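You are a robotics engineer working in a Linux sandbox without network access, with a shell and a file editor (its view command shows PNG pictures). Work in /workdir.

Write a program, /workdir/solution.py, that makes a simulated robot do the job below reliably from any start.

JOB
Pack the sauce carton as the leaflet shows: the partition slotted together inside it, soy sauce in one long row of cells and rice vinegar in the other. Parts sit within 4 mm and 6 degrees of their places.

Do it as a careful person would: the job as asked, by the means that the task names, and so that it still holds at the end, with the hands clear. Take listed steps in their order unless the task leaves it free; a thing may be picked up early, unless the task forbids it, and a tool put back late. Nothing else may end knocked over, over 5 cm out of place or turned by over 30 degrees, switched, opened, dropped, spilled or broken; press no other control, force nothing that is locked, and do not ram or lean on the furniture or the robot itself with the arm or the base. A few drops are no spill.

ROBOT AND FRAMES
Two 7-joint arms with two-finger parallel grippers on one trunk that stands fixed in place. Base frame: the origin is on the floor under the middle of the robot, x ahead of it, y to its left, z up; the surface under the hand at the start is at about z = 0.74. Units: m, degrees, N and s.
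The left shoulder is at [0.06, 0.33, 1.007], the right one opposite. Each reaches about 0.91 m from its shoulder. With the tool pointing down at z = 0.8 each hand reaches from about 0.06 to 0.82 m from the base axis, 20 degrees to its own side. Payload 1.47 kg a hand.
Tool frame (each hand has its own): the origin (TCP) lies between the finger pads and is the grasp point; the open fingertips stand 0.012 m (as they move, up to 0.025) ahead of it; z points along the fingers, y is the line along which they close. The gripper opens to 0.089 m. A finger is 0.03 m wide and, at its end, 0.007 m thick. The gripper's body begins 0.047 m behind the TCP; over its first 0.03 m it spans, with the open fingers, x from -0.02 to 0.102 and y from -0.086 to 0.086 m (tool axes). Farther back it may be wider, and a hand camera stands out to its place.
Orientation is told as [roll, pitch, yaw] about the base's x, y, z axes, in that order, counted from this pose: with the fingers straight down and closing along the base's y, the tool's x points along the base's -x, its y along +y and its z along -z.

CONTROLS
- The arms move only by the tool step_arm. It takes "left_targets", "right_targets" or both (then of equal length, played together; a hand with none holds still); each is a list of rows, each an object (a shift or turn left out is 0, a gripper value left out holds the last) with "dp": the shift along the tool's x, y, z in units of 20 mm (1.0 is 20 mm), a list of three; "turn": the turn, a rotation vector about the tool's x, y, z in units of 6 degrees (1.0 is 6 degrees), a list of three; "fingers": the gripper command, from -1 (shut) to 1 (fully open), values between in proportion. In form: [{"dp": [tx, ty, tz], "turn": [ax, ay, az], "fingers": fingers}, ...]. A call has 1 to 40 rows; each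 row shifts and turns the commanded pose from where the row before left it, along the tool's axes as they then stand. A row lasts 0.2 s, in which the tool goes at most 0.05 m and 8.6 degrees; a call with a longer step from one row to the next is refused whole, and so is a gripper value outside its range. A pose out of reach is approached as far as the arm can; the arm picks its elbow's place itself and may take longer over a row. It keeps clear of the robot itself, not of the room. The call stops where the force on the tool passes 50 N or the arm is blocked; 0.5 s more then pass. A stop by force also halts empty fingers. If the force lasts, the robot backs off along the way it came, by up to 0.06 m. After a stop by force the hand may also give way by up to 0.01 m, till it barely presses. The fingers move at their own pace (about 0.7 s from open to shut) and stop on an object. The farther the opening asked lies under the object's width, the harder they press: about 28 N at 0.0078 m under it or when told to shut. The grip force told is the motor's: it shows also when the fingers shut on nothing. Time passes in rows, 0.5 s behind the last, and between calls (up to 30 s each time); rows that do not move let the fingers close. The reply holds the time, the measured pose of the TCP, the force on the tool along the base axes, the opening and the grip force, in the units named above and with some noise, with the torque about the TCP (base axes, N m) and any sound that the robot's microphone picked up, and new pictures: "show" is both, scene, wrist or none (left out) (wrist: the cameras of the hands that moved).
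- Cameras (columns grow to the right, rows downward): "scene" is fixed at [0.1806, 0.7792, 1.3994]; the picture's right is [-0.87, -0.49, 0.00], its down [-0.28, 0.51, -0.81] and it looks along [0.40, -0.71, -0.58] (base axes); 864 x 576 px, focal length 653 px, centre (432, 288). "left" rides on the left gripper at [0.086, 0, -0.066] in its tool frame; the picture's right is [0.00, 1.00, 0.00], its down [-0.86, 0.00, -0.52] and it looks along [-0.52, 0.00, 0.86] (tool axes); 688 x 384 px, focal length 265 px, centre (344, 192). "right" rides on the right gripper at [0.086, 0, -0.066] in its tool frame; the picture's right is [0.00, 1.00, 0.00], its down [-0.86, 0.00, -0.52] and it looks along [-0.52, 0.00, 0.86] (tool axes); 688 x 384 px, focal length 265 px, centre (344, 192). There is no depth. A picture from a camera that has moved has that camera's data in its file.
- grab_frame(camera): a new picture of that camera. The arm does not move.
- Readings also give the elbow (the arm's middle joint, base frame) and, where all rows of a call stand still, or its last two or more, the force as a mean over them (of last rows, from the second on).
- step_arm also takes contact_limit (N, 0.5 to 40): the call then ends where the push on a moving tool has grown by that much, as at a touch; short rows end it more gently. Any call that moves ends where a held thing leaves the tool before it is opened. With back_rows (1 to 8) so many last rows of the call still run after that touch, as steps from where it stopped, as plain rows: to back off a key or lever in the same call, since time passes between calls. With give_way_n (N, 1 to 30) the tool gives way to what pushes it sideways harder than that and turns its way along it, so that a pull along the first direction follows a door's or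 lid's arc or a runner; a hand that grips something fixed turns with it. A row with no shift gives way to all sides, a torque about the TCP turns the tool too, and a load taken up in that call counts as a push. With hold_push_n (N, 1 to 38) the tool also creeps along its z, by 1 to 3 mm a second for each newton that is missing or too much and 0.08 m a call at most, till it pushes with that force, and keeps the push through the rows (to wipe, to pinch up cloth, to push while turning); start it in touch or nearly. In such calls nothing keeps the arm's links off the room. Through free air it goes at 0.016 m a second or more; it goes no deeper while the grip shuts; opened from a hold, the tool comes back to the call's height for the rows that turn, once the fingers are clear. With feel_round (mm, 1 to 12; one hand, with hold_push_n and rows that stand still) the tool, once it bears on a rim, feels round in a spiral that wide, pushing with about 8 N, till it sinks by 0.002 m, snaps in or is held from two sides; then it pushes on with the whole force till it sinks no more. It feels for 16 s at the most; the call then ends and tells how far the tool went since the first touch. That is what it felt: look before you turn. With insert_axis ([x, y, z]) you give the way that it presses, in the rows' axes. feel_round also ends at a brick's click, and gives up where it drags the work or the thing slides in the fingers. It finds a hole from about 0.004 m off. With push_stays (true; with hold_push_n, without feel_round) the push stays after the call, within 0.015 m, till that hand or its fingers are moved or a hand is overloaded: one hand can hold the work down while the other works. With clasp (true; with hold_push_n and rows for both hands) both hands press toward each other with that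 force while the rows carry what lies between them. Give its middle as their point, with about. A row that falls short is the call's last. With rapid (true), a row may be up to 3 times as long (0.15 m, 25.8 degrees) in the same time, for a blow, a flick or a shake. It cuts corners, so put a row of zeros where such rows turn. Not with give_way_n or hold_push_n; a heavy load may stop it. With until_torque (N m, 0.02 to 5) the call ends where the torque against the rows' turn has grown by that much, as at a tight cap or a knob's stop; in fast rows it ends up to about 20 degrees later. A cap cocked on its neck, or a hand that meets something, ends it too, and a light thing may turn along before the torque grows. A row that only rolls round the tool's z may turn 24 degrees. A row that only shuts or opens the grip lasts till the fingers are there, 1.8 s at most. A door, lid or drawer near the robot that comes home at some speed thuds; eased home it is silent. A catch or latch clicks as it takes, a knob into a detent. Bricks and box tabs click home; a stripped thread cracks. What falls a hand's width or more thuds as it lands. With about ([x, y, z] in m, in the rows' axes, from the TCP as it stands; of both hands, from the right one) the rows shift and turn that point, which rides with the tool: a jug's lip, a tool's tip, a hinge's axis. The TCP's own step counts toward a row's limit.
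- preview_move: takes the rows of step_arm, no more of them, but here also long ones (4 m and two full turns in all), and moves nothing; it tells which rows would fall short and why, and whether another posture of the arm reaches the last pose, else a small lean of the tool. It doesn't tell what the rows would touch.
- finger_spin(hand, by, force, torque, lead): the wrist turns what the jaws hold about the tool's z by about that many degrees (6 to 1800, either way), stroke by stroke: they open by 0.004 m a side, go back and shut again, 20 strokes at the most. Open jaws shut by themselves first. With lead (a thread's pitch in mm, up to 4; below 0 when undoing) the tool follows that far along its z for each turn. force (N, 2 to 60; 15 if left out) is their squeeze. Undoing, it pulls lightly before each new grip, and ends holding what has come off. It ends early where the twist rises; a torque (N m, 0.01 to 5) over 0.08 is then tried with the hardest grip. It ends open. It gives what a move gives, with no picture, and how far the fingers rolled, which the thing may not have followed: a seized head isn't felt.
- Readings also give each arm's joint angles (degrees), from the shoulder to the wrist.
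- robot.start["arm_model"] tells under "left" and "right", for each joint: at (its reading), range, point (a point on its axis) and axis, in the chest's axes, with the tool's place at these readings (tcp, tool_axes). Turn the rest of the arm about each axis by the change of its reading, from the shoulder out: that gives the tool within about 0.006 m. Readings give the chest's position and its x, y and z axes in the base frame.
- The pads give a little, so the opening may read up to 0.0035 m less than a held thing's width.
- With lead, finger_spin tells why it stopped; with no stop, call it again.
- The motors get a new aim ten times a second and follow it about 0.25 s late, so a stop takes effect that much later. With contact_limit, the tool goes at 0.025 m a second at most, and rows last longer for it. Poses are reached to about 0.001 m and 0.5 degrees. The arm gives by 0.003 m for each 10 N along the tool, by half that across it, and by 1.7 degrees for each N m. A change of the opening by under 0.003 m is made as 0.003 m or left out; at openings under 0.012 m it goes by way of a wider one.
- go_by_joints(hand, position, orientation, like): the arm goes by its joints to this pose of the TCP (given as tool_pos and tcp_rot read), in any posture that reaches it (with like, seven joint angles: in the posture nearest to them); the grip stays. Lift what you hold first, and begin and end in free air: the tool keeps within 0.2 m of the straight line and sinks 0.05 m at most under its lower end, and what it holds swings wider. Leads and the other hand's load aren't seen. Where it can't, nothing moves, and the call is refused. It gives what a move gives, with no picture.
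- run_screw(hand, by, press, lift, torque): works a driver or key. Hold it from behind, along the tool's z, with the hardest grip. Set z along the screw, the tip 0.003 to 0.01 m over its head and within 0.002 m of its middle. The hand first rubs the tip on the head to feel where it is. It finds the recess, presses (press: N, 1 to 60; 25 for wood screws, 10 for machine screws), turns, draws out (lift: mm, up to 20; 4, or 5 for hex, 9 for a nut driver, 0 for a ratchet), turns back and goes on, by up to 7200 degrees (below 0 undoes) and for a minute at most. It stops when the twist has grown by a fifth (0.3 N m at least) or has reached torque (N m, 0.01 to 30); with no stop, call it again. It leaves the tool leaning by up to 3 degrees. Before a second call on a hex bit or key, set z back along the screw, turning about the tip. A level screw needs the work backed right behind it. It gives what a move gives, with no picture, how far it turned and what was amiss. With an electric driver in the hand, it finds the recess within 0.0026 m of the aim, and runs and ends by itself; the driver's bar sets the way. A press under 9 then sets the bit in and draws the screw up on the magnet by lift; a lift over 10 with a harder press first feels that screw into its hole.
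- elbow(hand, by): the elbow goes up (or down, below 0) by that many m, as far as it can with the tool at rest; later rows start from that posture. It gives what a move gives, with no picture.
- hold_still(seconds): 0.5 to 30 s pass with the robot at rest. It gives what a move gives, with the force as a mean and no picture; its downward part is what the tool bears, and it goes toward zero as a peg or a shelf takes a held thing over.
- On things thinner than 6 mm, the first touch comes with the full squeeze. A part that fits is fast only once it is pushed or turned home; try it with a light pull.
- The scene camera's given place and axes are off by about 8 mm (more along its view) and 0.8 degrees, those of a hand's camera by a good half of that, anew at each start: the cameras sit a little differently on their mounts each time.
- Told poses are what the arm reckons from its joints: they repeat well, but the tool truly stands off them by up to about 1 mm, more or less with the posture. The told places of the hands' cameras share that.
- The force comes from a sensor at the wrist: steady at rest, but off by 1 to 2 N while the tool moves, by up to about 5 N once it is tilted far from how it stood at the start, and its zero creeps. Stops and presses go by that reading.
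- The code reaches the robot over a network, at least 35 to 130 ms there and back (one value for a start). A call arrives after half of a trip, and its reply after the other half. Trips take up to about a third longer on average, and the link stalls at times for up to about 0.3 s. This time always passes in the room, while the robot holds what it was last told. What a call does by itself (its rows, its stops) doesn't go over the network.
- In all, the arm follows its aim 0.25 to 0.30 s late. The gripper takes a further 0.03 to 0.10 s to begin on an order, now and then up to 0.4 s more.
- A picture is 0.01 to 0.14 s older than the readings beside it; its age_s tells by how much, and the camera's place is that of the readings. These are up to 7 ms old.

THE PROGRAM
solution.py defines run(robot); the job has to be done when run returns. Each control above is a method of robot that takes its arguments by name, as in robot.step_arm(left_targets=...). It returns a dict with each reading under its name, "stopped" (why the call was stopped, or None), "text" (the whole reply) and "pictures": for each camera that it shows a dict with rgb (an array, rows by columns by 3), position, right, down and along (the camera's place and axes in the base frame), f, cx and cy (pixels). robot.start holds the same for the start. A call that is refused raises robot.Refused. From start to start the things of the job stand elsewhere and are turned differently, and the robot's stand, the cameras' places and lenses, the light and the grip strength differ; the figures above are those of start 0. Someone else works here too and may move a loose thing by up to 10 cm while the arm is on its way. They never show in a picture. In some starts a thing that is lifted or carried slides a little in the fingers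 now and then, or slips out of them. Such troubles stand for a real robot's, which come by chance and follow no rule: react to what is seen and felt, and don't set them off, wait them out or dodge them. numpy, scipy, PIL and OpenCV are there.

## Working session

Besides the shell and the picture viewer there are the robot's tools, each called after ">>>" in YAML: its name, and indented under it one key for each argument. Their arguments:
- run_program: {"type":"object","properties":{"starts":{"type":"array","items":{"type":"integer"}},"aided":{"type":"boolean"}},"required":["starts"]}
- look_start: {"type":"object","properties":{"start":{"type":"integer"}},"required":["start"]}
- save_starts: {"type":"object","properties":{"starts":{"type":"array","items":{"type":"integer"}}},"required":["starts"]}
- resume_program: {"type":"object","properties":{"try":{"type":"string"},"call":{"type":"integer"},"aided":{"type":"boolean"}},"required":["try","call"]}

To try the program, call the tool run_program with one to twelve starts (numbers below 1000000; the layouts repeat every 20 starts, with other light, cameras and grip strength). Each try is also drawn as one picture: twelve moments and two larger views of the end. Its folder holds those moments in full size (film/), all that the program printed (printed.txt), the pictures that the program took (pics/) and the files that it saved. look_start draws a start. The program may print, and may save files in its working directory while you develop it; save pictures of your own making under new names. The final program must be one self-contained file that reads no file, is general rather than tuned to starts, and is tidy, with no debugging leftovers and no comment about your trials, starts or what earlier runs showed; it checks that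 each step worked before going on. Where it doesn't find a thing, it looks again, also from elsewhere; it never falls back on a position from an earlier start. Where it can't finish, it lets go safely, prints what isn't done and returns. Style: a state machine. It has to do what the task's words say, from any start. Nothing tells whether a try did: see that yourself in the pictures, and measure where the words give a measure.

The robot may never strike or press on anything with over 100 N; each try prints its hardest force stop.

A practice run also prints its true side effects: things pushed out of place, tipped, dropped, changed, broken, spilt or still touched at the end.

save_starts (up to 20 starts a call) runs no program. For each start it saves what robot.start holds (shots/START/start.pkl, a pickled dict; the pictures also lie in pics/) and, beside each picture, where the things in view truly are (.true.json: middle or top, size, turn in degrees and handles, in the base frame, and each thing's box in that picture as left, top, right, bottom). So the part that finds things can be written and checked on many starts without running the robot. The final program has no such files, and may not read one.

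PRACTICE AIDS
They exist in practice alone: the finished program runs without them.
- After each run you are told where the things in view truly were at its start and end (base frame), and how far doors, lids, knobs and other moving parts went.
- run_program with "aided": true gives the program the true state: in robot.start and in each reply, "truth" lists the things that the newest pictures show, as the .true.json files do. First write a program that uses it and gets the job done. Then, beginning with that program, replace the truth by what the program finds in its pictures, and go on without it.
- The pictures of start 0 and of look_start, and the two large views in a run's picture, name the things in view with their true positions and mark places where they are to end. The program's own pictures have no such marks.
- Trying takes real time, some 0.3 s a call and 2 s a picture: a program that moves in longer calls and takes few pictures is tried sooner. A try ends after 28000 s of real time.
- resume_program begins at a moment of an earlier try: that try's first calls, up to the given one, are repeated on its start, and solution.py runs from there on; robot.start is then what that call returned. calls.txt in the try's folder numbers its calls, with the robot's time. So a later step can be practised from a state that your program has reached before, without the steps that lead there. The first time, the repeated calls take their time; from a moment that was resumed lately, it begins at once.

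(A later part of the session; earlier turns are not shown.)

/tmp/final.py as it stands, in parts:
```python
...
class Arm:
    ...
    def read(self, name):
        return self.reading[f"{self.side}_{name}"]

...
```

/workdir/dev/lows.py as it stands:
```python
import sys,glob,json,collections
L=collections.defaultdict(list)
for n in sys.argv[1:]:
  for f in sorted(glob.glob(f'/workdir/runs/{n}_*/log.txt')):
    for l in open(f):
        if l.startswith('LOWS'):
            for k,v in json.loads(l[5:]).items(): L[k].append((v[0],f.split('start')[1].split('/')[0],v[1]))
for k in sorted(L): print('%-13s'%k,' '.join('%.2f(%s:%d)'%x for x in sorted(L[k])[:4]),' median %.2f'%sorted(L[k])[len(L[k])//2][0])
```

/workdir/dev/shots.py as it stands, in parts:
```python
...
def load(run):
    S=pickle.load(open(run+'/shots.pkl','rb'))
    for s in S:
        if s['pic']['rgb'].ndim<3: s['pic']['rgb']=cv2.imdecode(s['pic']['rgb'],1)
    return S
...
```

```bash
cd /workdir; cat dev/wrap.py; cat dev/brief.sh; ls runs | tail -5; ls runs/036*| head -20
```

```text
# ---- development wrapper (not part of the solution) ----
import pickle, time, traceback, json
KIND={'long partition strip':'long','short partition strip':'short','soy sauce bottle':'soy','rice vinegar bottle':'vinegar'}
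DROP=dict(which=(),end=False)
def run(robot):
    log=open('log.txt','w'); shots=[]; st={'truth':robot.start.get('truth',[]),'t':0,'state':''}; seen={}
    def P(*a): print(*a,file=log,flush=True)
    class Proxy:
        start=robot.start; Refused=robot.Refused
        def __getattr__(s,n):
            def f(**k):
                r=getattr(robot,n)(**k); st['truth']=r.get('truth',[]); st['t']=r.get('t',st['t']); st['n']=st.get('n',0)+1
                if r.get('stopped') and 'as much as was asked' not in r['stopped']: P('      stop:',r['stopped'][:150])
                if 'heard' in r['text']: P('      ',[l for l in r['text'].split('\n') if 'heard' in l])
                return r
            return f
    look0=Arm.look
    def look(a):
        v=look0(a); pic=dict(a.reading['pictures'][a.side]); pic['rgb']=cv2.imencode('.png',pic['rgb'])[1]
        shots.append(dict(cam=a.side,tag=st['state'],pic=pic,truth=st['truth'],p=a.tool.p,R=a.tool.R,w=a.opening,mount=(a.mount.p,a.mount.R),t=st['t'])); return v
    Arm.look=look
    pk=Packer(Proxy())
    rng=np.random.default_rng(int(abs(robot.start['left_tool_pos'][0])*1e4+abs(robot.start['right_tool_pos'][1])*1e8+robot.start['pictures']['left']['rgb'].sum()))
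    drops=[int(rng.choice(w)) for w in DROP['which']]; send0=Arm.send
    def send(a,rows,**o):
        if st['state'].startswith('carry') and pk.grip and len(rows)>5 and not o and len(pk.world.packed()) in drops and pk.job.seat:
            drops.remove(len(pk.world.packed())); k=int(rng.integers(1,len(rows)-2)); rows=[dict(r) for r in rows[:k+3]]
            rows[k]['fingers']=2*(a.opening+0.012)/FULL_OPENING-1
            send0(a,rows); send0(a,[{'fingers':-1},{},{}]); st['dropped']=True; P('   DROP',pk.grip.part.kind,'row',k,np.round(a.tool.p,3),'call',st['n']); return 'dropped on purpose'
        return send0(a,rows,**o)
    Arm.send=send
    lows={}
    def low(k,v):
        if v<lows.get(k,(9,))[0]: lows[k]=(round(float(v),2),len(shots)-1)
    fit0=fit_outline; follow0=Grip.follow
    def fit1(views,outline,*a,**k):
        f=fit0(views,outline,*a,**k); s=st['state'].split()[0]
        if s in('pick','carry','check','release','inspect','pull_carton','straighten') and f.seen>=(12 if outline in(RIM,HOLDER_TOP) else 0):
            n='rim' if outline is RIM else 'holder' if outline is HOLDER_TOP else 'cap' if outline is CAP_TOP else 'strip'
            if s!='inspect' or n!='strip': low(s[:4]+'.'+n,f.support)
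            if n in('cap','strip') and s!='inspect': low('n.'+n,f.seen/100)
        return f
    globals()['fit_outline']=fit1
    def follow1(g,v):
        r=follow0(g,v); low('grip.'+('strip' if g.part.is_strip else g.part.kind),g.score); return r
    Grip.follow=follow1
    def tf(t): return upright(np.array(t['centre'])-t['size'][2]/2*UP,t['yaw'])
    def near(kind,p): 
        c=[t for t in st['truth'] if KIND.get(t['name'])==kind]
        return min(c,key=lambda t:np.linalg.norm(tf(t).p-p)) if c else None
    def err(part,seat):
        c=[t for t in st['truth'] if 'carton' in t['name']]; t=near(part.kind,part.frame.p)
        est=seat.frame(pk.world.carton); s='seen %s'%np.round(est.to_local(part.frame.p)[:2]*1e3,1)+(' %.1f'%wrap(part.frame.yaw-est.yaw,180) if part.is_strip else '')
        if not c or not t: return s
        C=upright(at_height(c[0]['centre'],TABLE),pk.world.carton.yaw+wrap(c[0]['yaw']-pk.world.carton.yaw,180)); f=seat.frame(C)
        return s+' TRUE %s tilt %d'%(np.round(f.to_local(tf(t).p)*1e3,1),t['tilt'])+(' yaw %d'%wrap(t['yaw']-f.yaw,180) if part.is_strip else '')
    def note(frame,score):
        bot=not pk.strips_to_go(); c=frame.to_world((0.075 if bot else 0.045)*UP); T=[t for s_ in shots[-3:] for t in s_['truth'] if ('bottle' if bot else 'partition') in t['name']]
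        t=min(T,key=lambda t:np.linalg.norm(t['centre']-c)) if T else None
        P('      fit %.2f lean %d'%(score,frame.lean),np.round(c,3),t and ('err',np.round((c-t['centre'])*1e3,1),t['tilt']),'shot',len(shots)-1)
    pk.note=note
    def hook(name):
        f=getattr(pk,name)
        def g():
            st['state']=name+(' '+pk.job.part.kind if pk.job and name in('pick','carry','insert','release','check') else ''); t0=time.process_time(); n0=len(shots)
            try: r=f()
            except Exception as e:
                'on purpose' in repr(e) or P(f'  !! {name} t={st["t"]} call {st.get("n")} shot {len(shots)-1}: {e!r}',np.round(pk.arm.tool.p,3),*([np.round(pk.arm.read('joint angles'))] if 'pose' in repr(e) and ':' not in repr(e) else [])); raise
            W=pk.world; j=pk.job
            if name in('survey','examine'): P(name,'t',st['t'],'cpu %.1f'%(time.process_time()-t0),'shots',n0,len(shots)-1,'carton',W.carton and (np.round(W.carton.p[:2],3),round(W.carton.yaw)),{k:len(W.loose(k)) for k in NAMES},'packed',len(W.packed()),'lying',sum(p.fallen for p in W.parts),'twist',[round(wrap(p.frame.yaw-p.seat.frame(W.carton).yaw,180)) for p in W.packed() if p.kind=='short'],'' if W.leaflet else 'NO LEAFLET','->',r.name)
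            elif name=='choose' and r is State.GATHER:
                q=pk.rescue; p=q.way_in()[-1]; P('  rescue',q.part.kind,q.arm.side,'pinch' if q.pinch else 'corner' if q.meeting else 'top','wind %d p %d r %d'%(q.arm.wind(p),p.pitch,p.roll),'cpu %.1f'%(time.process_time()-t0),'call',st['n'])
            elif name in('seek','gather','hand_over'): P('  '+name,'->',r.name,'cpu %.1f'%(time.process_time()-t0),'shots',n0,len(shots)-1,'call',st['n'],[a.opening for a in pk.arms])
            elif name=='choose' and r is State.PICK: P(j.part.kind,np.round(j.part.frame.p[:2],3),j.seat and (j.seat.along,),j.arm.side,'pitch %d wind %d'%(round(j.pick.pitch),j.arm.wind(j.pick)),*(() if j.seat else ('\n  TO SPOT',np.round(j.target.p,3),'lean %d fallen %d'%(j.target.lean,j.part.fallen),'hold z %.3f p %d'%(j.held.inverse().p[2],np.degrees(np.arccos(-j.held.R[2,2]))),'pick p %d r %d w %d cpu %.1f'%(j.pick.pitch,j.pick.roll,j.arm.wind(j.pick),time.process_time()-t0))),'t',st['t'],'call',st['n'],'shot',len(shots))
            elif name=='carry' and pk.grip and (abs(pk.grip.slide)>0.0015 or abs(pk.grip.tilt)>0.7 or r is not State.INSERT): P('    carry slide %.1f tilt %.1f score %.2f'%(pk.grip.slide*1e3,pk.grip.tilt,getattr(pk.grip,'score',9)),r.name,'shot',len(shots)-1)
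            elif name=='insert' and r is not State.RELEASE: P('    blocked',pk.blocked,'shot',len(shots)-1,'call',st['n'])
            elif name=='release' and len(shots)-n0>3: P('    stand looks',len(shots)-n0)
            elif name=='check' and j.seat: P('    ',err(j.part,j.seat),'proud %.1f'%(pk.proud*1e3)+str(np.round(np.array(pk.heights)*1e3,1)) if j.part.kind=='short' else '','' if j.part.seat else 'NOT SEATED')
            elif name=='inspect': P('inspect',pk.faults,'shot',len(shots)-1); [P('   end',p.kind,err(p,p.seat)) for p in W.packed()]
            elif name in('recover','pull_carton','straighten','finish') or (name=='choose' and r is not State.INSPECT): P(name,'->',r.name,'t',st['t'],pk.faults)
            if st.get('dropped') and name=='examine':
                st['dropped']=False; T={}
                for s_ in shots[-14:]:
                    for t in s_['truth']: T[(t['name'],tuple(np.round(t['centre'],2)))]=t
                for t in T.values():
                    if t['tilt']>4: P('   FALLEN',t['name'],t['centre'],'yaw',t['yaw'],'tilt',t['tilt'],'call',st['n'])
                if DROP['end'] is True or DROP['end']=='fallen' and any(t['tilt']>4 for t in T.values()): return State.DONE
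            if name=='check' and DROP['end'] not in(True,False,'fallen') and not drops and len(W.packed())>=DROP['end']: return State.DONE
            return r
        setattr(pk,name,g)
    for s in State:
        if s is not State.DONE: hook(s.name.lower())
    try: pk.run()
    except Exception: P(traceback.format_exc()); print('CRASH')
    P('LOWS',json.dumps(lows))
    import resource; P('peak MB',resource.getrusage(resource.RUSAGE_SELF).ru_maxrss//1024)
    pickle.dump(shots,open('shots.pkl','wb'))
#!/bin/bash
for d in /workdir/runs/$1_*; do echo "== $(basename $d)"; grep -v -E '^(long|short|soy|vinegar) |^     seen|^   end|^LOWS|^peak|^finish|^inspect \[\]|^survey.*shots 0 7.*EXAMINE|^examine.*1, .short.: 3, .soy.: 4, .vinegar.: 4' $d/log.txt | cut -c1-${2:-170}; grep -E '^     seen' $d/log.txt | python3 -c "
import sys,re,numpy as np
m=0
for l in sys.stdin:
    r=re.search(r'TRUE \[(.*?)\]',l)
    if r: m=max(m,np.linalg.norm([float(x) for x in r.group(1).split()]))
print('   max err %.1f'%m)"; done
036_start207
036_start208
036_start209
036_start210
036_start211
runs/036_start200:
calls.txt
film
film.png
log.txt
pics
printed.txt
shots.pkl
solution.py

runs/036_start201:
calls.txt
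film
film.png
log.txt
pics
printed.txt
shots.pkl
solution.py
```

```bash
cd /workdir; cat dev/shots.py; head -60 runs/036_start205/log.txt | cut -c1-200; cat > /tmp/t30.py <<'E'
exec(open('/workdir/dev/env.py').read())
S=pickle.load(open('runs/036_start205/shots.pkl','rb'))
def get(i):
    s=S[i]; s=dict(s); s['pic']=dict(s['pic']); s['pic']['rgb']=cv2.imdecode(s['pic']['rgb'],1); return s
ims=[]
for i in (57,58,59,60,61,62):
    s=get(i); print(i,s['tag'],s['t'],np.round(s['p'],3),s['w']); ims.append((np.clip((s['pic']['rgb']/255.)**0.7,0,1)*255).astype(np.uint8))
cv2.imwrite('dev/v.jpg',np.vstack([np.hstack(ims[k:k+2]) for k in (0,2,4)])[...,::-1])
E
python3 /tmp/t30.py
```

```text
import pickle,cv2,numpy as np,glob
def load(run):
    S=pickle.load(open(run+'/shots.pkl','rb'))
    for s in S:
        if s['pic']['rgb'].ndim<3: s['pic']['rgb']=cv2.imdecode(s['pic']['rgb'],1)
    return S
def sheet(ims,cols,out='dev/v.jpg',sc=1.0,labels=None):
    o=[]
    for i,im in enumerate(ims):
        im=cv2.resize(np.ascontiguousarray(im[:,:,::-1]),None,fx=sc,fy=sc,interpolation=cv2.INTER_CUBIC)
        if labels: cv2.putText(im,str(labels[i]),(5,15),0,0.5,(255,255,255),1)
        o.append(im)
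    H=max(i.shape[0] for i in o);W=max(i.shape[1] for i in o)
    o=[cv2.copyMakeBorder(i,0,H-i.shape[0],0,W-i.shape[1],0) for i in o]
    while len(o)%cols: o.append(np.zeros_like(o[0]))
    cv2.imwrite(out,np.vstack([np.hstack(o[i:i+cols]) for i in range(0,len(o),cols)]),[cv2.IMWRITE_JPEG_QUALITY,90])
survey t 39.5 cpu 4.2 shots 0 7 carton (array([0.66 , 0.024]), -11) {'long': 0, 'short': 0, 'soy': 0, 'vinegar': 0} packed 0 lying 0 twist []  -> EXAMINE
examine t 87.9 cpu 6.3 shots 8 15 carton (array([0.657, 0.024]), -11) {'long': 1, 'short': 3, 'soy': 4, 'vinegar': 4} packed 0 lying 0 twist []  -> CHOOSE
choose -> PULL_CARTON t 87.9 []
pull_carton -> SURVEY t 109.3 []
survey t 143.1 cpu 3.9 shots 17 24 carton (array([0.634, 0.029]), -11) {'long': 1, 'short': 3, 'soy': 4, 'vinegar': 4} packed 0 lying 0 twist []  -> EXAMINE
examine t 177.3 cpu 4.5 shots 25 29 carton (array([0.634, 0.029]), -11) {'long': 1, 'short': 3, 'soy': 4, 'vinegar': 4} packed 0 lying 0 twist []  -> CHOOSE
long [0.645 0.253] (0.0,) left pitch 0 wind 100 t 177.3 call 79 shot 30
     seen [0.  0.7] -0.3 TRUE [0. 0. 0.] tilt 0 yaw 0  
short [0.588 0.192] (0,) left pitch 0 wind 107 t 221.3 call 107 shot 38
     seen [-0.   0.7] 1.5 TRUE [-0.2  1.   0. ] tilt 0 yaw 2 proud -0.9[44.3 32.8] 
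short [0.707 0.315] (1,) left pitch 15 wind 274 t 255.6 call 131 shot 43
     seen [0.  1.2] 0.1 TRUE [-0.5  1.1  0. ] tilt 0 yaw 0 proud 0.1[44.3 33.2] 
short [0.527 0.306] (-1,) left pitch 0 wind 95 t 296.6 call 155 shot 48
     seen [-0.   0.8] -0.1 TRUE [0.9 2.  0. ] tilt 0 yaw 0 proud -0.8[44.3 32.2] 
soy [0.471 0.013] (1.5,) right pitch 25 wind 180 t 330.8 call 179 shot 53
     seen [0.3 0.4] TRUE [0.5 1.5 0. ] tilt 0  
soy [ 0.891 -0.287] (0.5,) right pitch 40 wind 180 t 366.3 call 198 shot 58
    carry slide 0.2 tilt 0.0 score 0.31 CARRY shot 61
survey t 437.3 cpu 4.1 shots 64 71 carton (array([0.632, 0.03 ]), -11) {'long': 0, 'short': 0, 'soy': 3, 'vinegar': 4} packed 5 lying 0 twist [1, 0, 0]  -> EXAMINE
examine t 456.6 cpu 4.4 shots 72 74 carton (array([0.632, 0.029]), -11) {'long': 0, 'short': 0, 'soy': 3, 'vinegar': 4} packed 5 lying 0 twist [2, 0, 0]  -> CHOOSE
soy [ 0.891 -0.287] (0.5,) right pitch 40 wind 180 t 456.6 call 249 shot 75
    carry slide 0.0 tilt 0.0 score 0.27 CARRY shot 78
survey t 542.5 cpu 4.2 shots 81 88 carton (array([0.632, 0.029]), -11) {'long': 0, 'short': 0, 'soy': 3, 'vinegar': 4} packed 5 lying 0 twist [2, 0, 0]  -> EXAMINE
examine t 559.5 cpu 4.2 shots 89 91 carton (array([0.632, 0.03 ]), -11) {'long': 0, 'short': 0, 'soy': 3, 'vinegar': 4} packed 5 lying 0 twist [2, 0, 0]  -> CHOOSE
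soy [ 0.891 -0.286] (0.5,) right pitch 40 wind 180 t 559.5 call 301 shot 92
    carry slide 0.0 tilt 0.0 score 0.24 CARRY shot 95
survey t 643.8 cpu 4.4 shots 98 105 carton (array([0.632, 0.03 ]), -11) {'long': 0, 'short': 0, 'soy': 3, 'vinegar': 4} packed 5 lying 0 twist [2, 0, 0]  -> EXAMINE
examine t 662.4 cpu 4.2 shots 106 108 carton (array([0.632, 0.029]), -11) {'long': 0, 'short': 0, 'soy': 3, 'vinegar': 4} packed 5 lying 0 twist [1, 0, 0]  -> CHOOSE
soy [ 0.892 -0.287] (0.5,) right pitch 40 wind 179 t 662.4 call 353 shot 109
    carry slide 0.0 tilt 0.0 score 0.35 CARRY shot 112
survey t 750.0 cpu 4.2 shots 115 122 carton (array([0.631, 0.03 ]), -11) {'long': 0, 'short': 0, 'soy': 3, 'vinegar': 4} packed 5 lying 0 twist [1, 0, 0]  -> EXAMINE
examine t 768.0 cpu 4.2 shots 123 125 carton (array([0.632, 0.03 ]), -11) {'long': 0, 'short': 0, 'soy': 3, 'vinegar': 4} packed 5 lying 0 twist [2, 0, 0]  -> CHOOSE
soy [ 0.892 -0.287] (0.5,) right pitch 40 wind 180 t 768.0 call 404 shot 126
    carry slide 0.0 tilt 0.0 score 0.31 CARRY shot 129
survey t 852.1 cpu 4.2 shots 132 139 carton (array([0.632, 0.03 ]), -11) {'long': 0, 'short': 0, 'soy': 3, 'vinegar': 4} packed 5 lying 0 twist [2, 0, 0]  -> EXAMINE
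examine t 870.5 cpu 4.4 shots 140 142 carton (array([0.632, 0.03 ]), -11) {'long': 0, 'short': 0, 'soy': 3, 'vinegar': 4} packed 5 lying 0 twist [2, 0, 0]  -> CHOOSE
soy [ 0.893 -0.286] (0.5,) right pitch 40 wind 180 t 870.5 call 455 shot 143
    carry slide 0.2 tilt 0.0 score 0.25 CARRY shot 146
survey t 956.0 cpu 4.2 shots 149 156 carton (array([0.632, 0.03 ]), -11) {'long': 0, 'short': 0, 'soy': 3, 'vinegar': 4} packed 5 lying 0 twist [2, 0, 0]  -> EXAMINE
examine t 974.5 cpu 4.4 shots 157 159 carton (array([0.632, 0.03 ]), -11) {'long': 0, 'short': 0, 'soy': 3, 'vinegar': 4} packed 5 lying 0 twist [2, 0, 0]  -> CHOOSE
soy [ 0.893 -0.284] (0.5,) right pitch 40 wind 179 t 974.5 call 504 shot 160
    carry slide 0.2 tilt 0.0 score 0.23 CARRY shot 163
survey t 1057.1 cpu 4.7 shots 166 173 carton (array([0.632, 0.03 ]), -11) {'long': 0, 'short': 0, 'soy': 3, 'vinegar': 4} packed 5 lying 0 twist [2, 0, 0]  -> EXAMINE
examine t 1076.2 cpu 4.4 shots 174 176 carton (array([0.632, 0.03 ]), -11) {'long': 0, 'short': 0, 'soy': 3, 'vinegar': 4} packed 5 lying 0 twist [2, 0, 0]  -> CHOOSE
soy [ 0.893 -0.284] (0.5,) right pitch 40 wind 180 t 1076.2 call 555 shot 177
    carry slide 0.0 tilt 0.0 score 0.27 CARRY shot 180
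survey t 1157.3 cpu 4.4 shots 183 190 carton (array([0.632, 0.029]), -11) {'long': 0, 'short': 0, 'soy': 3, 'vinegar': 4} packed 5 lying 0 twist [2, 0, 0]  -> EXAMINE
examine t 1175.7 cpu 4.2 shots 191 193 carton (array([0.632, 0.03 ]), -11) {'long': 0, 'short': 0, 'soy': 3, 'vinegar': 4} packed 5 lying 0 twist [1, 0, 0]  -> CHOOSE
soy [ 0.892 -0.285] (0.5,) right pitch 40 wind 179 t 1175.7 call 605 shot 194
    carry slide 0.2 tilt 0.0 score 0.24 CARRY shot 197
survey t 1256.2 cpu 4.6 shots 200 207 carton (array([0.632, 0.029]), -11) {'long': 0, 'short': 0, 'soy': 3, 'vinegar': 4} packed 5 lying 0 twist [1, 0, 0]  -> EXAMINE
examine t 1275.0 cpu 4.5 shots 208 210 carton (array([0.632, 0.03 ]), -11) {'long': 0, 'short': 0, 'soy': 3, 'vinegar': 4} packed 5 lying 0 twist [2, 0, 0]  -> CHOOSE
soy [ 0.893 -0.285] (0.5,) right pitch 40 wind 180 t 1275.0 call 654 shot 211
    carry slide 0.0 tilt 0.0 score 0.31 CARRY shot 214
survey t 1357.3 cpu 4.3 shots 217 224 carton (array([0.632, 0.029]), -11) {'long': 0, 'short': 0, 'soy': 3, 'vinegar': 4} packed 5 lying 0 twist [2, 0, 0]  -> EXAMINE
examine t 1375.6 cpu 4.5 shots 225 227 carton (array([0.632, 0.03 ]), -11) {'long': 0, 'short': 0, 'soy': 3, 'vinegar': 4} packed 5 lying 0 twist [2, 0, 0]  -> CHOOSE
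soy [ 0.894 -0.285] (0.5,) right pitch 40 wind 180 t 1375.6 call 703 shot 228
    carry slide 0.2 tilt 0.0 score 0.22 CARRY shot 231
survey t 1457.8 cpu 4.3 shots 234 241 carton (array([0.632, 0.03 ]), -11) {'long': 0, 'short': 0, 'soy': 3, 'vinegar': 4} packed 5 lying 0 twist [2, 0, 0]  -> EXAMINE
examine t 1476.9 cpu 4.2 shots 242 244 carton (array([0.632, 0.03 ]), -11) {'long': 0, 'short': 0, 'soy': 3, 'vinegar': 4} packed 5 lying 0 twist [2, 0, 0]  -> CHOOSE
57 check soy 366.3 [0.72  0.041 0.954] 0.0461
58 pick soy 370.1 [ 0.889 -0.288  0.951] 0.0461
59 pick soy 376.1 [ 0.891 -0.287  0.881] 0.026
60 carry soy 378.8 [ 0.891 -0.287  0.931] 0.026
61 carry soy 387.1 [0.666 0.052 1.011] 0.026
62 carry soy 388.1 [0.666 0.052 1.011] 0.026
```

View /workdir/dev/v.jpg

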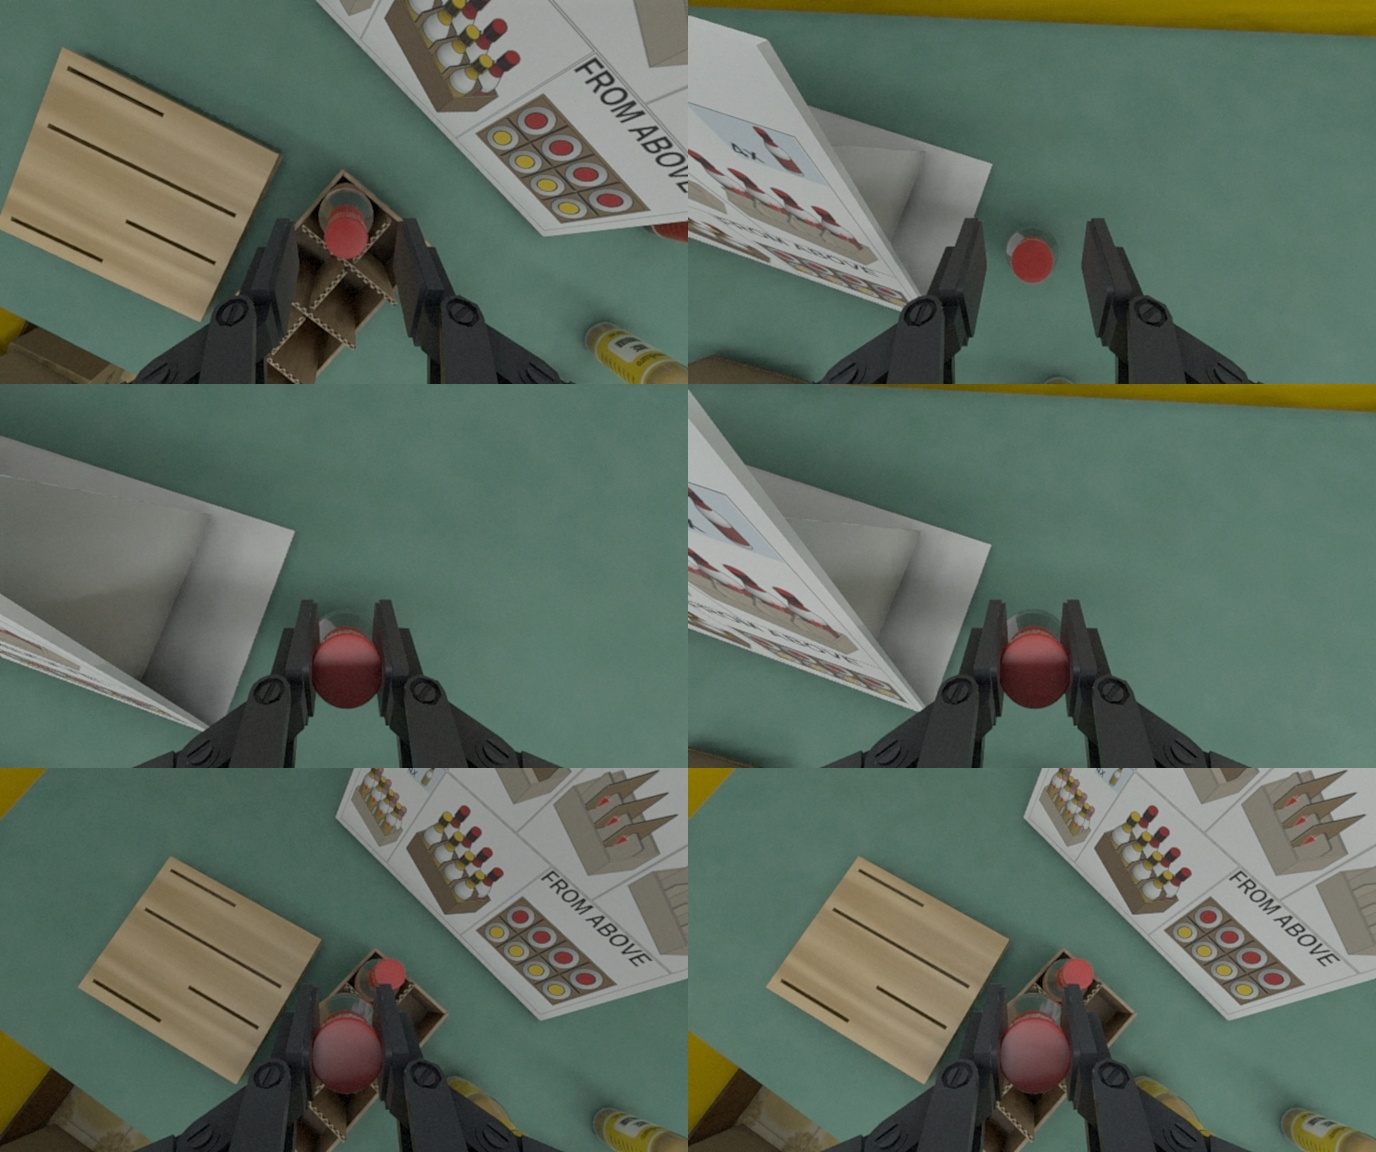

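```bash
cd /workdir; grep -h -B1 "carry slide" runs/02[0-9]_*/log.txt runs/03[0-6]_*/log.txt | grep -A1 -E "^(soy|vinegar)" | grep -v "^--" | cut -c1-110 | paste - - | grep -v "0.89" | head -60; cat dev/src/e_plan.py | sed -n 1,150p
```

```text
soy [ 0.639 -0.106] (1.5,) right pitch 0 wind 180 t 285.8 call 162 shot 42	    carry slide 21.0 tilt 0.5 score 0.81 INSERT shot 45
vinegar [ 0.816 -0.41 ] (-1.5,) right pitch 25 wind 180 t 617.6 call 350 shot 96	    carry slide 4.8 tilt 0.0 score 0.68 INSERT shot 99
soy [ 0.338 -0.169] (1.5,) right pitch 0 wind 180 t 475.9 call 273 shot 77	    carry slide 0.0 tilt -0.8 score 0.42 CARRY shot 80
soy [ 0.338 -0.169] (1.5,) right pitch 0 wind 180 t 506.4 call 295 shot 84	    carry slide 0.0 tilt -1.2 score 0.46 INSERT shot 87
vinegar [ 0.348 -0.09 ] (0.5,) right pitch 0 wind 150 t 622.7 call 367 shot 104	    carry slide 0.0 tilt -1.0 score 0.50 INSERT shot 107
soy [ 0.593 -0.191] (-0.5,) right pitch 25 wind 180 t 293.9 call 163 shot 44	    carry slide 2.2 tilt -0.2 score 0.77 INSERT shot 47
soy [ 0.536 -0.032] (1.5,) right pitch 0 wind 179 t 258.3 call 144 shot 39	    carry slide 10.3 tilt -0.3 score 0.81 INSERT shot 42
vinegar [ 0.305 -0.104] (1.5,) right pitch 0 wind 179 t 382.5 call 219 shot 59	    carry slide 16.8 tilt 1.8 score 0.77 INSERT shot 62
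soy [ 0.607 -0.245] (1.5,) right pitch 0 wind 180 t 656.9 call 364 shot 110	    carry slide 23.3 tilt 0.7 score 0.79 INSERT shot 113
soy [ 0.445 -0.383] (-0.5,) right pitch 0 wind 180 t 606.9 call 359 shot 104	    carry slide -0.2 tilt 0.0 score 0.41 CARRY shot 107
vinegar [ 0.524 -0.324] (0.5,) right pitch 0 wind 180 t 2054.8 call 1006 shot 336	    carry slide 27.7 tilt -0.8 score 0.70 INSERT shot 339
vinegar [ 0.297 -0.343] (-1.5,) right pitch 0 wind 179 t 542.1 call 304 shot 86	    carry slide 3.7 tilt -0.3 score 0.83 INSERT shot 89
vinegar [ 0.428 -0.526] (0.5,) right pitch 0 wind 180 t 598.8 call 340 shot 96	    carry slide 4.7 tilt -0.2 score 0.70 INSERT shot 99
soy [ 0.423 -0.45 ] (-1.5,) right pitch 0 wind 179 t 463.5 call 257 shot 72	    carry slide 2.7 tilt 0.2 score 0.77 INSERT shot 75
vinegar [ 0.648 -0.177] (-0.5,) right pitch 0 wind 180 t 715.9 call 390 shot 115	    carry slide 6.7 tilt -1.8 score 0.87 INSERT shot 118
soy [ 0.467 -0.517] (1.5,) right pitch 0 wind 179 t 350.4 call 201 shot 54	    carry slide 10.3 tilt -0.5 score 0.76 INSERT shot 57
# ----------------------------------------------------------------------------------
# Planning
# ----------------------------------------------------------------------------------
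PARTITION_TOP = TABLE + CARD + STRIP_HEIGHT
WINDS = (180, 150, 210, 120, 240, 90, 270, 60, 300)
LOOK_RISE = 0.07        # the hand looks at a part from this high over its grasp
LIFT = 0.05
SLIDE_ROOM = 0.02       # kept free under a carried part, where the arm's reach allows


def highest(arm, pose, z):
    """The pose raised to z, or as near to that as the arm reaches."""
    while z > pose.p[2] and arm.slack(pose.at_height(z)) < 0:
        z -= 0.005
    return pose.at_height(max(z, pose.p[2]))


def same_pose(a, b):
    return np.linalg.norm(a.p - b.p) < 1e-5 and a.turn_to(b) < 1e-3


def route(world, arm, start, goal, balls, room=0.0):
    """A path from start to goal (up, across, down) that is in reach and keeps the balls,
    given in the tool frame, clear of everything; None if there is none. It goes round
    things rather than over them."""
    wanted = min(0.014, *(world.clearance(moved_balls(pose.frame, balls)) - 0.001 for pose in (start, goal)))
    middle = start.toward(goal, 0.5)
    inward = unit(at_height(arm.shoulder - middle.p, 0))
    across = np.cross(UP, unit(at_height(goal.p - start.p, 0)))

    def path_at(z, detour):
        via = [] if detour is None else [middle.shifted(detour).at_height(z)]
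        path = [start, highest(arm, start, z), *via, highest(arm, goal, z)]
        path = [start] + [b for a, b in zip(path, path[1:]) if not same_pose(a, b) and not same_pose(b, goal)] + [goal]
        in_reach = all(arm.slack(pose) >= min(0.0, arm.slack(start)) for pose in waypoints(path, 0.04, 15.0))
        return path[1:] if in_reach and world.clearance_along(path, balls) >= wanted else None

    detours = [None] + [size * side * across for size in (0.04, 0.08, 0.12, 0.16) for side in (1, -1)] + [0.15 * inward]
    for rise, detour in itertools.product((0, 0.02, 0.045, 0.075, 0.11, 0.15, 0.2), detours):
        z = max(start.p[2], goal.p[2]) + rise
        path = path_at(z, detour)
        if path:
            return (room and path_at(z + room, detour)) or path
    return None


def viewpoint(world, arm, target, wind, pitch, distance):
    """A pose from which the hand's camera sees the target, or None."""
    hand = Pose(ORIGIN, arm.yaw_for(target, wind), pitch)
    camera = hand.frame @ arm.mount
    pose = hand.shifted(target - camera.to_world(distance * unit(np.array([0, -0.15, 1]))))
    for back in (0, 0.04, 0.08, 0.12, 0.16):
        nearer = pose.shifted(back * unit(at_height(arm.shoulder - pose.p, 0)))
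        if arm.slack(nearer) > 0.005 and world.clearance(moved_balls(nearer.frame, gripper_balls(FULL_OPENING))) > 0.03:
            return nearer
    return None


def facing(arm, strip, wind):
    """The way (wind, pitch, distance) to look at a strip that shows the most of its face."""
    def squareness(pitch):
        camera = Pose(ORIGIN, arm.yaw_for(strip.p, wind), pitch).frame @ arm.mount
        return abs(camera.R[:, 2] @ strip.R[:, 1])
    return wind, max((-12, 15), key=squareness), 0.23


def holds(part):
    """The ways to hold a part, best first: its frame in the tool frame. A bottle that has
    fallen can also be taken by its body, aslant, so that a turn of the wrist stands it up."""
    height = STRIP_HEIGHT - 0.008 if part.is_strip else BOTTLE_HEIGHT - 0.010
    hands = [Pose(height * UP, 0, pitch) for pitch in (0, 15, 25, 33, 40) if part.frame.lean < 45]
    hands += [Pose(np.array([0.007 * np.sign(pitch), 0, z]), 0, pitch) for z in (0.060, 0.042, 0.024)
              for pitch in (60, -50, 50, -60, 70, 90, -90, 110, -110) if part.fallen]
    return [hand.frame.inverse() for hand in hands]


def hand_poses(arm, part, held, frame):
    """The poses of a hand that holds the part so, when the part is at the frame."""
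    if part.is_strip:
        turns = (0, 180)
    elif frame.lean > 20:
        turns = (0, 180, 20, 160, -20, 200)
    else:
        turns = [arm.yaw_for(frame.p, wind) + 90 - bearing(frame.R @ held.R[1]) for wind in WINDS]
    tools = [frame @ upright(ORIGIN, turn) @ held.inverse() for turn in turns]
    poses = [arm.unwound(pose_of(tool, 0)) for tool in tools if tool.R[2, 2] < -0.3]
    return sorted(poses, key=lambda pose: (round(abs(pose.roll) / 20), round(abs(arm.wind(pose) - 180), -1)))


def grip_width(part, held):
    return CARD if part.is_strip else 2 * np.interp(held.inverse().p[2], *BOTTLE_PROFILE.T)


def jaw_width(part, held):
    """The opening with which the fingers come to a part and leave it."""
    return grip_width(part, held) + (0.030 if part.is_strip else 0.020)


def is_holding(arm, width):
    """Whether the fingers have shut on something of about this width."""
    return arm.read("grasp_force") > 10 and abs(arm.opening - width) < min(0.005, 0.6 * width)


def is_free(world, arm, pose, rise, opening, margin):
    """Whether the hand can come down to this pose from `rise` above it."""
    above = pose.shifted(rise * UP)
    return (min(arm.slack(pose), arm.slack(above)) >= 0.004
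            and world.clearance_along([above, pose], gripper_balls(opening)) >= margin)


def hover_rise(part, seat):
    """How far over its place a part is held before it goes down."""
    if not seat:
        return LIFT
    return 0.016 + (CARTON[2] - CARD if part.kind == "long" else STRIP_HEIGHT)


def placings(world, arm, part, held, target, seat):
    """The hand's poses that put the part at the target, of those it can come down to."""
    falls = 0.038 if part.kind == "short" and seat else 0.0
    opening = 0.016 if falls else jaw_width(part, held)
    return [pose for pose in hand_poses(arm, part, held, target)
            if is_free(world, arm, pose.shifted(falls * UP), hover_rise(part, seat) - falls, opening, 0.002)]


def laden_balls(part, held):
    return np.vstack([gripper_balls(jaw_width(part, held) - 0.02), moved_balls(held, part.balls())])


@dataclass
class Carry:
    """A way to take a part to its seat, or, without a seat, to a spot outside the carton."""
    arm: Arm
    part: Part
    held: Frame
    pick: Pose
    target: Frame
    seat: Seat = None


def carries(world, arms, part, places):
    """For each of the places (seats, or frames outside the carton) that one grasp can take
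    the part to, the best way to do it."""
    grasps = [(arm, held, [pose for pose in hand_poses(arm, part, held, part.frame)
                           if is_free(world, arm, pose, LOOK_RISE, jaw_width(part, held), margin)])
              for margin, arm, held in itertools.product((0.008, 0.002), arms, holds(part))]
    world = world.without(part)

    def ways(target, seat):
        for arm, held, picks in grasps:
```

```bash
cd /workdir; python3 dev/lows.py 035 036; sed -n 1,14p runs/036_start210/log.txt | cut -c1-200; cat > /tmp/t31.py <<'E'
exec(open('/workdir/dev/env.py').read())
S=pickle.load(open('runs/036_start210/shots.pkl','rb'))
def get(i):
    s=S[i]; s=dict(s); s['pic']=dict(s['pic']); s['pic']['rgb']=cv2.imdecode(s['pic']['rgb'],1); return s
ims=[]
for i in range(16,60):
    s=S[i]; t=[t for t in s['truth'] if 'long' in t['name']]
    print(i,s['tag'],s['t'],np.round(s['p'],4),s['w'],t and (t[0]['centre'],t[0]['tilt'],t[0]['yaw']))
for i in (20,21,22,23,26,30):
    s=get(i); ims.append((np.clip((s['pic']['rgb']/255.)**0.7,0,1)*255).astype(np.uint8))
cv2.imwrite('dev/v.jpg',np.vstack([np.hstack(ims[k:k+2]) for k in (0,2,4)])[...,::-1])
E
python3 /tmp/t31.py
```

```text
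carr.rim      0.86(202:79) 0.86(211:19) 0.91(210:49) 0.92(200:59)  median 0.97
chec.cap      0.62(211:58) 0.67(202:85) 0.75(206:76) 0.83(200:50)  median 0.88
chec.rim      0.74(202:100) 0.80(211:73) 0.88(200:35) 0.88(210:75)  median 0.90
chec.strip    0.80(205:52) 0.84(206:24) 0.84(211:23) 0.89(202:50)  median 0.94
grip.soy      0.20(205:504) 0.53(203:47) 0.65(211:57) 0.66(200:44)  median 0.75
grip.strip    0.77(206:38) 0.89(210:54) 0.90(203:32) 0.92(204:27)  median 0.95
grip.vinegar  0.61(206:113) 0.68(200:68) 0.70(202:99) 0.70(203:61)  median 0.70
insp.cap      0.88(201:96) 0.88(210:98) 0.90(202:108) 0.92(203:81)  median 0.93
insp.rim      0.94(210:98) 0.98(209:95) 1.00(200:83) 1.00(201:96)  median 1.00
n.cap         0.24(200:41) 0.24(201:41) 0.24(202:66) 0.24(203:39)  median 0.24
n.strip       0.04(203:20) 0.04(206:20) 0.05(205:34) 0.06(200:20)  median 0.06
pick.cap      0.54(203:44) 0.58(200:51) 0.62(211:44) 0.71(207:70)  median 0.79
pick.holder   0.74(206:25) 0.94(200:26) 0.96(201:36) 0.99(210:51)  median 1.00
pick.strip    0.83(203:16) 0.85(210:16) 0.89(201:16) 0.89(206:16)  median 0.94
pull.rim      0.88(205:16)  median 0.88
rele.strip    0.14(210:20) 0.57(201:22) 0.67(206:21) 0.69(211:22)  median 0.83
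survey t 38.0 cpu 4.2 shots 0 7 carton (array([0.403, 0.109]), -4) {'long': 0, 'short': 0, 'soy': 0, 'vinegar': 0} packed 0 lying 0 twist []  -> EXAMINE
examine t 90.5 cpu 6.2 shots 8 15 carton (array([0.404, 0.111]), -5) {'long': 1, 'short': 3, 'soy': 4, 'vinegar': 4} packed 0 lying 0 twist []  -> CHOOSE
long [0.424 0.389] (0.0,) left pitch 0 wind 270 t 90.5 call 43 shot 16
  !! release t=265.8 call 161 shot 34: Setback('the long strip does not stand by itself') [0.403 0.112 0.826]
recover -> CARRY t 270.7 []
     seen [-0.   0.4] -0.0 TRUE [0. 0. 0.] tilt 0 yaw 0  
short [0.375 0.322] (0,) left pitch 0 wind 101 t 298.0 call 182 shot 41
     seen [-0.   0.3] 0.5 TRUE [-1.1  0.9  0. ] tilt 1 yaw 1 proud -0.9[44.2 32.5] 
short [0.3   0.426] (1,) left pitch 0 wind 258 t 332.2 call 206 shot 46
     seen [-0.   0.5] 0.0 TRUE [-0.1  0.   0. ] tilt 0 yaw 0 proud -1.0[44.3 32.8] 
short [0.478 0.457] (-1,) left pitch 0 wind 262 t 373.5 call 230 shot 51
     seen [ 0.  -0.1] 0.2 TRUE [-1.9 -0.2  0. ] tilt 0 yaw 1 proud -0.9[44.4 32.8] 
soy [ 0.535 -0.032] (1.5,) right pitch 0 wind 180 t 414.8 call 254 shot 56
     seen [ 0.5 -0.4] TRUE [0.4 1.2 0. ] tilt 0  
16 pick long 104.9 [0.4237 0.3886 0.9026] 0.034 ([0.424, 0.389, 0.795], 0, -80.0)
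17 pick long 111.0 [0.424  0.3894 0.8319] 0.0041 ([0.424, 0.389, 0.795], 0, -80.0)
18 carry long 113.6 [0.424  0.3894 0.8814] 0.0041 ([0.424, 0.389, 0.844], 0, -80.0)
19 carry long 120.2 [0.405  0.1119 0.9238] 0.0041 ([0.405, 0.112, 0.887], 0, 176.0)
20 release long 129.1 [0.403  0.1114 0.8259] 0.0041 ([0.403, 0.112, 0.789], 0, 175.0)
21 release long 136.9 [0.403  0.1114 0.8258] 0.0127 ([0.403, 0.11, 0.789], 2, 175.0)
22 release long 145.9 [0.403  0.1114 0.8259] 0.012 ([0.403, 0.114, 0.789], 3, 175.0)
23 release long 156.5 [0.4031 0.1121 0.8257] 0.0127 ([0.403, 0.112, 0.789], 0, 175.0)
24 release long 165.5 [0.4031 0.1121 0.8257] 0.0127 ([0.403, 0.112, 0.789], 0, 175.0)
25 release long 176.3 [0.4034 0.1118 0.8256] 0.0127 ([0.403, 0.115, 0.789], 3, 175.0)
26 release long 184.9 [0.4034 0.1118 0.8256] 0.0127 ([0.403, 0.112, 0.789], 0, 175.0)
27 release long 195.6 [0.4024 0.1114 0.8257] 0.012 ([0.403, 0.112, 0.789], 0, 175.0)
28 release long 204.2 [0.4024 0.1114 0.8257] 0.0127 ([0.403, 0.11, 0.789], 2, 175.0)
29 release long 214.9 [0.403  0.1117 0.8255] 0.0127 ([0.404, 0.112, 0.789], 0, 175.0)
30 release long 223.7 [0.403  0.1117 0.8255] 0.012 ([0.404, 0.112, 0.789], 0, 175.0)
31 release long 234.5 [0.4023 0.1122 0.8254] 0.0127 ([0.405, 0.114, 0.789], 3, 175.0)
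32 release long 243.3 [0.4023 0.1122 0.8254] 0.0127 ([0.405, 0.112, 0.789], 0, 175.0)
33 release long 254.1 [0.4035 0.1115 0.8254] 0.0127 ([0.406, 0.114, 0.789], 3, 175.0)
34 release long 262.9 [0.4035 0.1115 0.8254] 0.0127 ([0.406, 0.112, 0.789], 0, 175.0)
35 carry long 271.5 [0.4028 0.1109 0.9999] 0.0041 ([0.405, 0.111, 0.964], 0, 175.0)
36 carry long 276.9 [0.3998 0.1118 0.9236] 0.0041 ([0.402, 0.112, 0.887], 0, 175.0)
37 release long 285.9 [0.3988 0.112  0.8253] 0.0041 ([0.401, 0.112, 0.789], 0, 175.0)
38 release long 293.7 [0.3988 0.112  0.8253] 0.0127 ([0.401, 0.112, 0.789], 0, 175.0)
39 release long 294.6 [0.3988 0.112  0.8253] 0.0127 ([0.401, 0.112, 0.789], 0, 175.0)
40 check long 298.0 [0.3985 0.1118 0.895 ] 0.034 ([0.401, 0.112, 0.789], 0, 175.0)
41 pick short 301.8 [0.3749 0.3228 0.9022] 0.034 ([0.401, 0.112, 0.789], 0, 175.0)
42 pick short 307.9 [0.375  0.321  0.8322] 0.0041 ([0.401, 0.112, 0.789], 0, 175.0)
43 carry short 310.5 [0.3751 0.3202 0.882 ] 0.0041 ([0.401, 0.112, 0.789], 0, 175.0)
44 carry short 315.8 [0.4004 0.1111 0.9524] 0.0041 ([0.401, 0.112, 0.789], 0, 175.0)
45 check short 332.2 [0.3996 0.1109 0.8985] 0.03 ([0.399, 0.112, 0.789], 0, 175.0)
46 pick short 339.0 [0.2996 0.4261 0.9025] 0.034 ([0.399, 0.112, 0.789], 0, 175.0)
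47 pick short 345.1 [0.3011 0.4268 0.8318] 0.0041 ([0.399, 0.112, 0.789], 0, 175.0)
48 carry short 347.7 [0.3011 0.4265 0.8817] 0.0041 ([0.399, 0.112, 0.789], 0, 175.0)
49 carry short 356.7 [0.4551 0.107  0.9514] 0.0041 ([0.399, 0.112, 0.789], 0, 175.0)
50 check short 373.5 [0.4567 0.1059 0.8987] 0.03 ([0.401, 0.112, 0.789], 0, 175.0)
51 pick short 380.4 [0.4785 0.4573 0.9024] 0.034 ([0.401, 0.112, 0.789], 0, 175.0)
52 pick short 386.6 [0.4779 0.4575 0.8318] 0.0041 ([0.401, 0.112, 0.789], 0, 175.0)
53 carry short 389.2 [0.4778 0.4575 0.8816] 0.0041 ([0.401, 0.112, 0.789], 0, 175.0)
54 carry short 398.1 [0.3445 0.1151 0.9516] 0.0041 ([0.401, 0.112, 0.789], 0, 175.0)
55 check short 414.8 [0.344  0.1157 0.8985] 0.03 ([0.4, 0.111, 0.789], 0, 176.0)
56 pick soy 427.0 [ 0.5357 -0.0317  0.9503] 0.0468 ([0.4, 0.111, 0.789], 0, 176.0)
57 pick soy 432.9 [ 0.5346 -0.0348  0.8802] 0.026 ([0.4, 0.111, 0.789], 0, 176.0)
58 carry soy 435.5 [ 0.5345 -0.0353  0.9295] 0.026 ([0.4, 0.111, 0.789], 0, 176.0)
59 carry soy 440.3 [0.4854 0.1317 1.011 ] 0.026 ([0.4, 0.111, 0.789], 0, 176.0)
```

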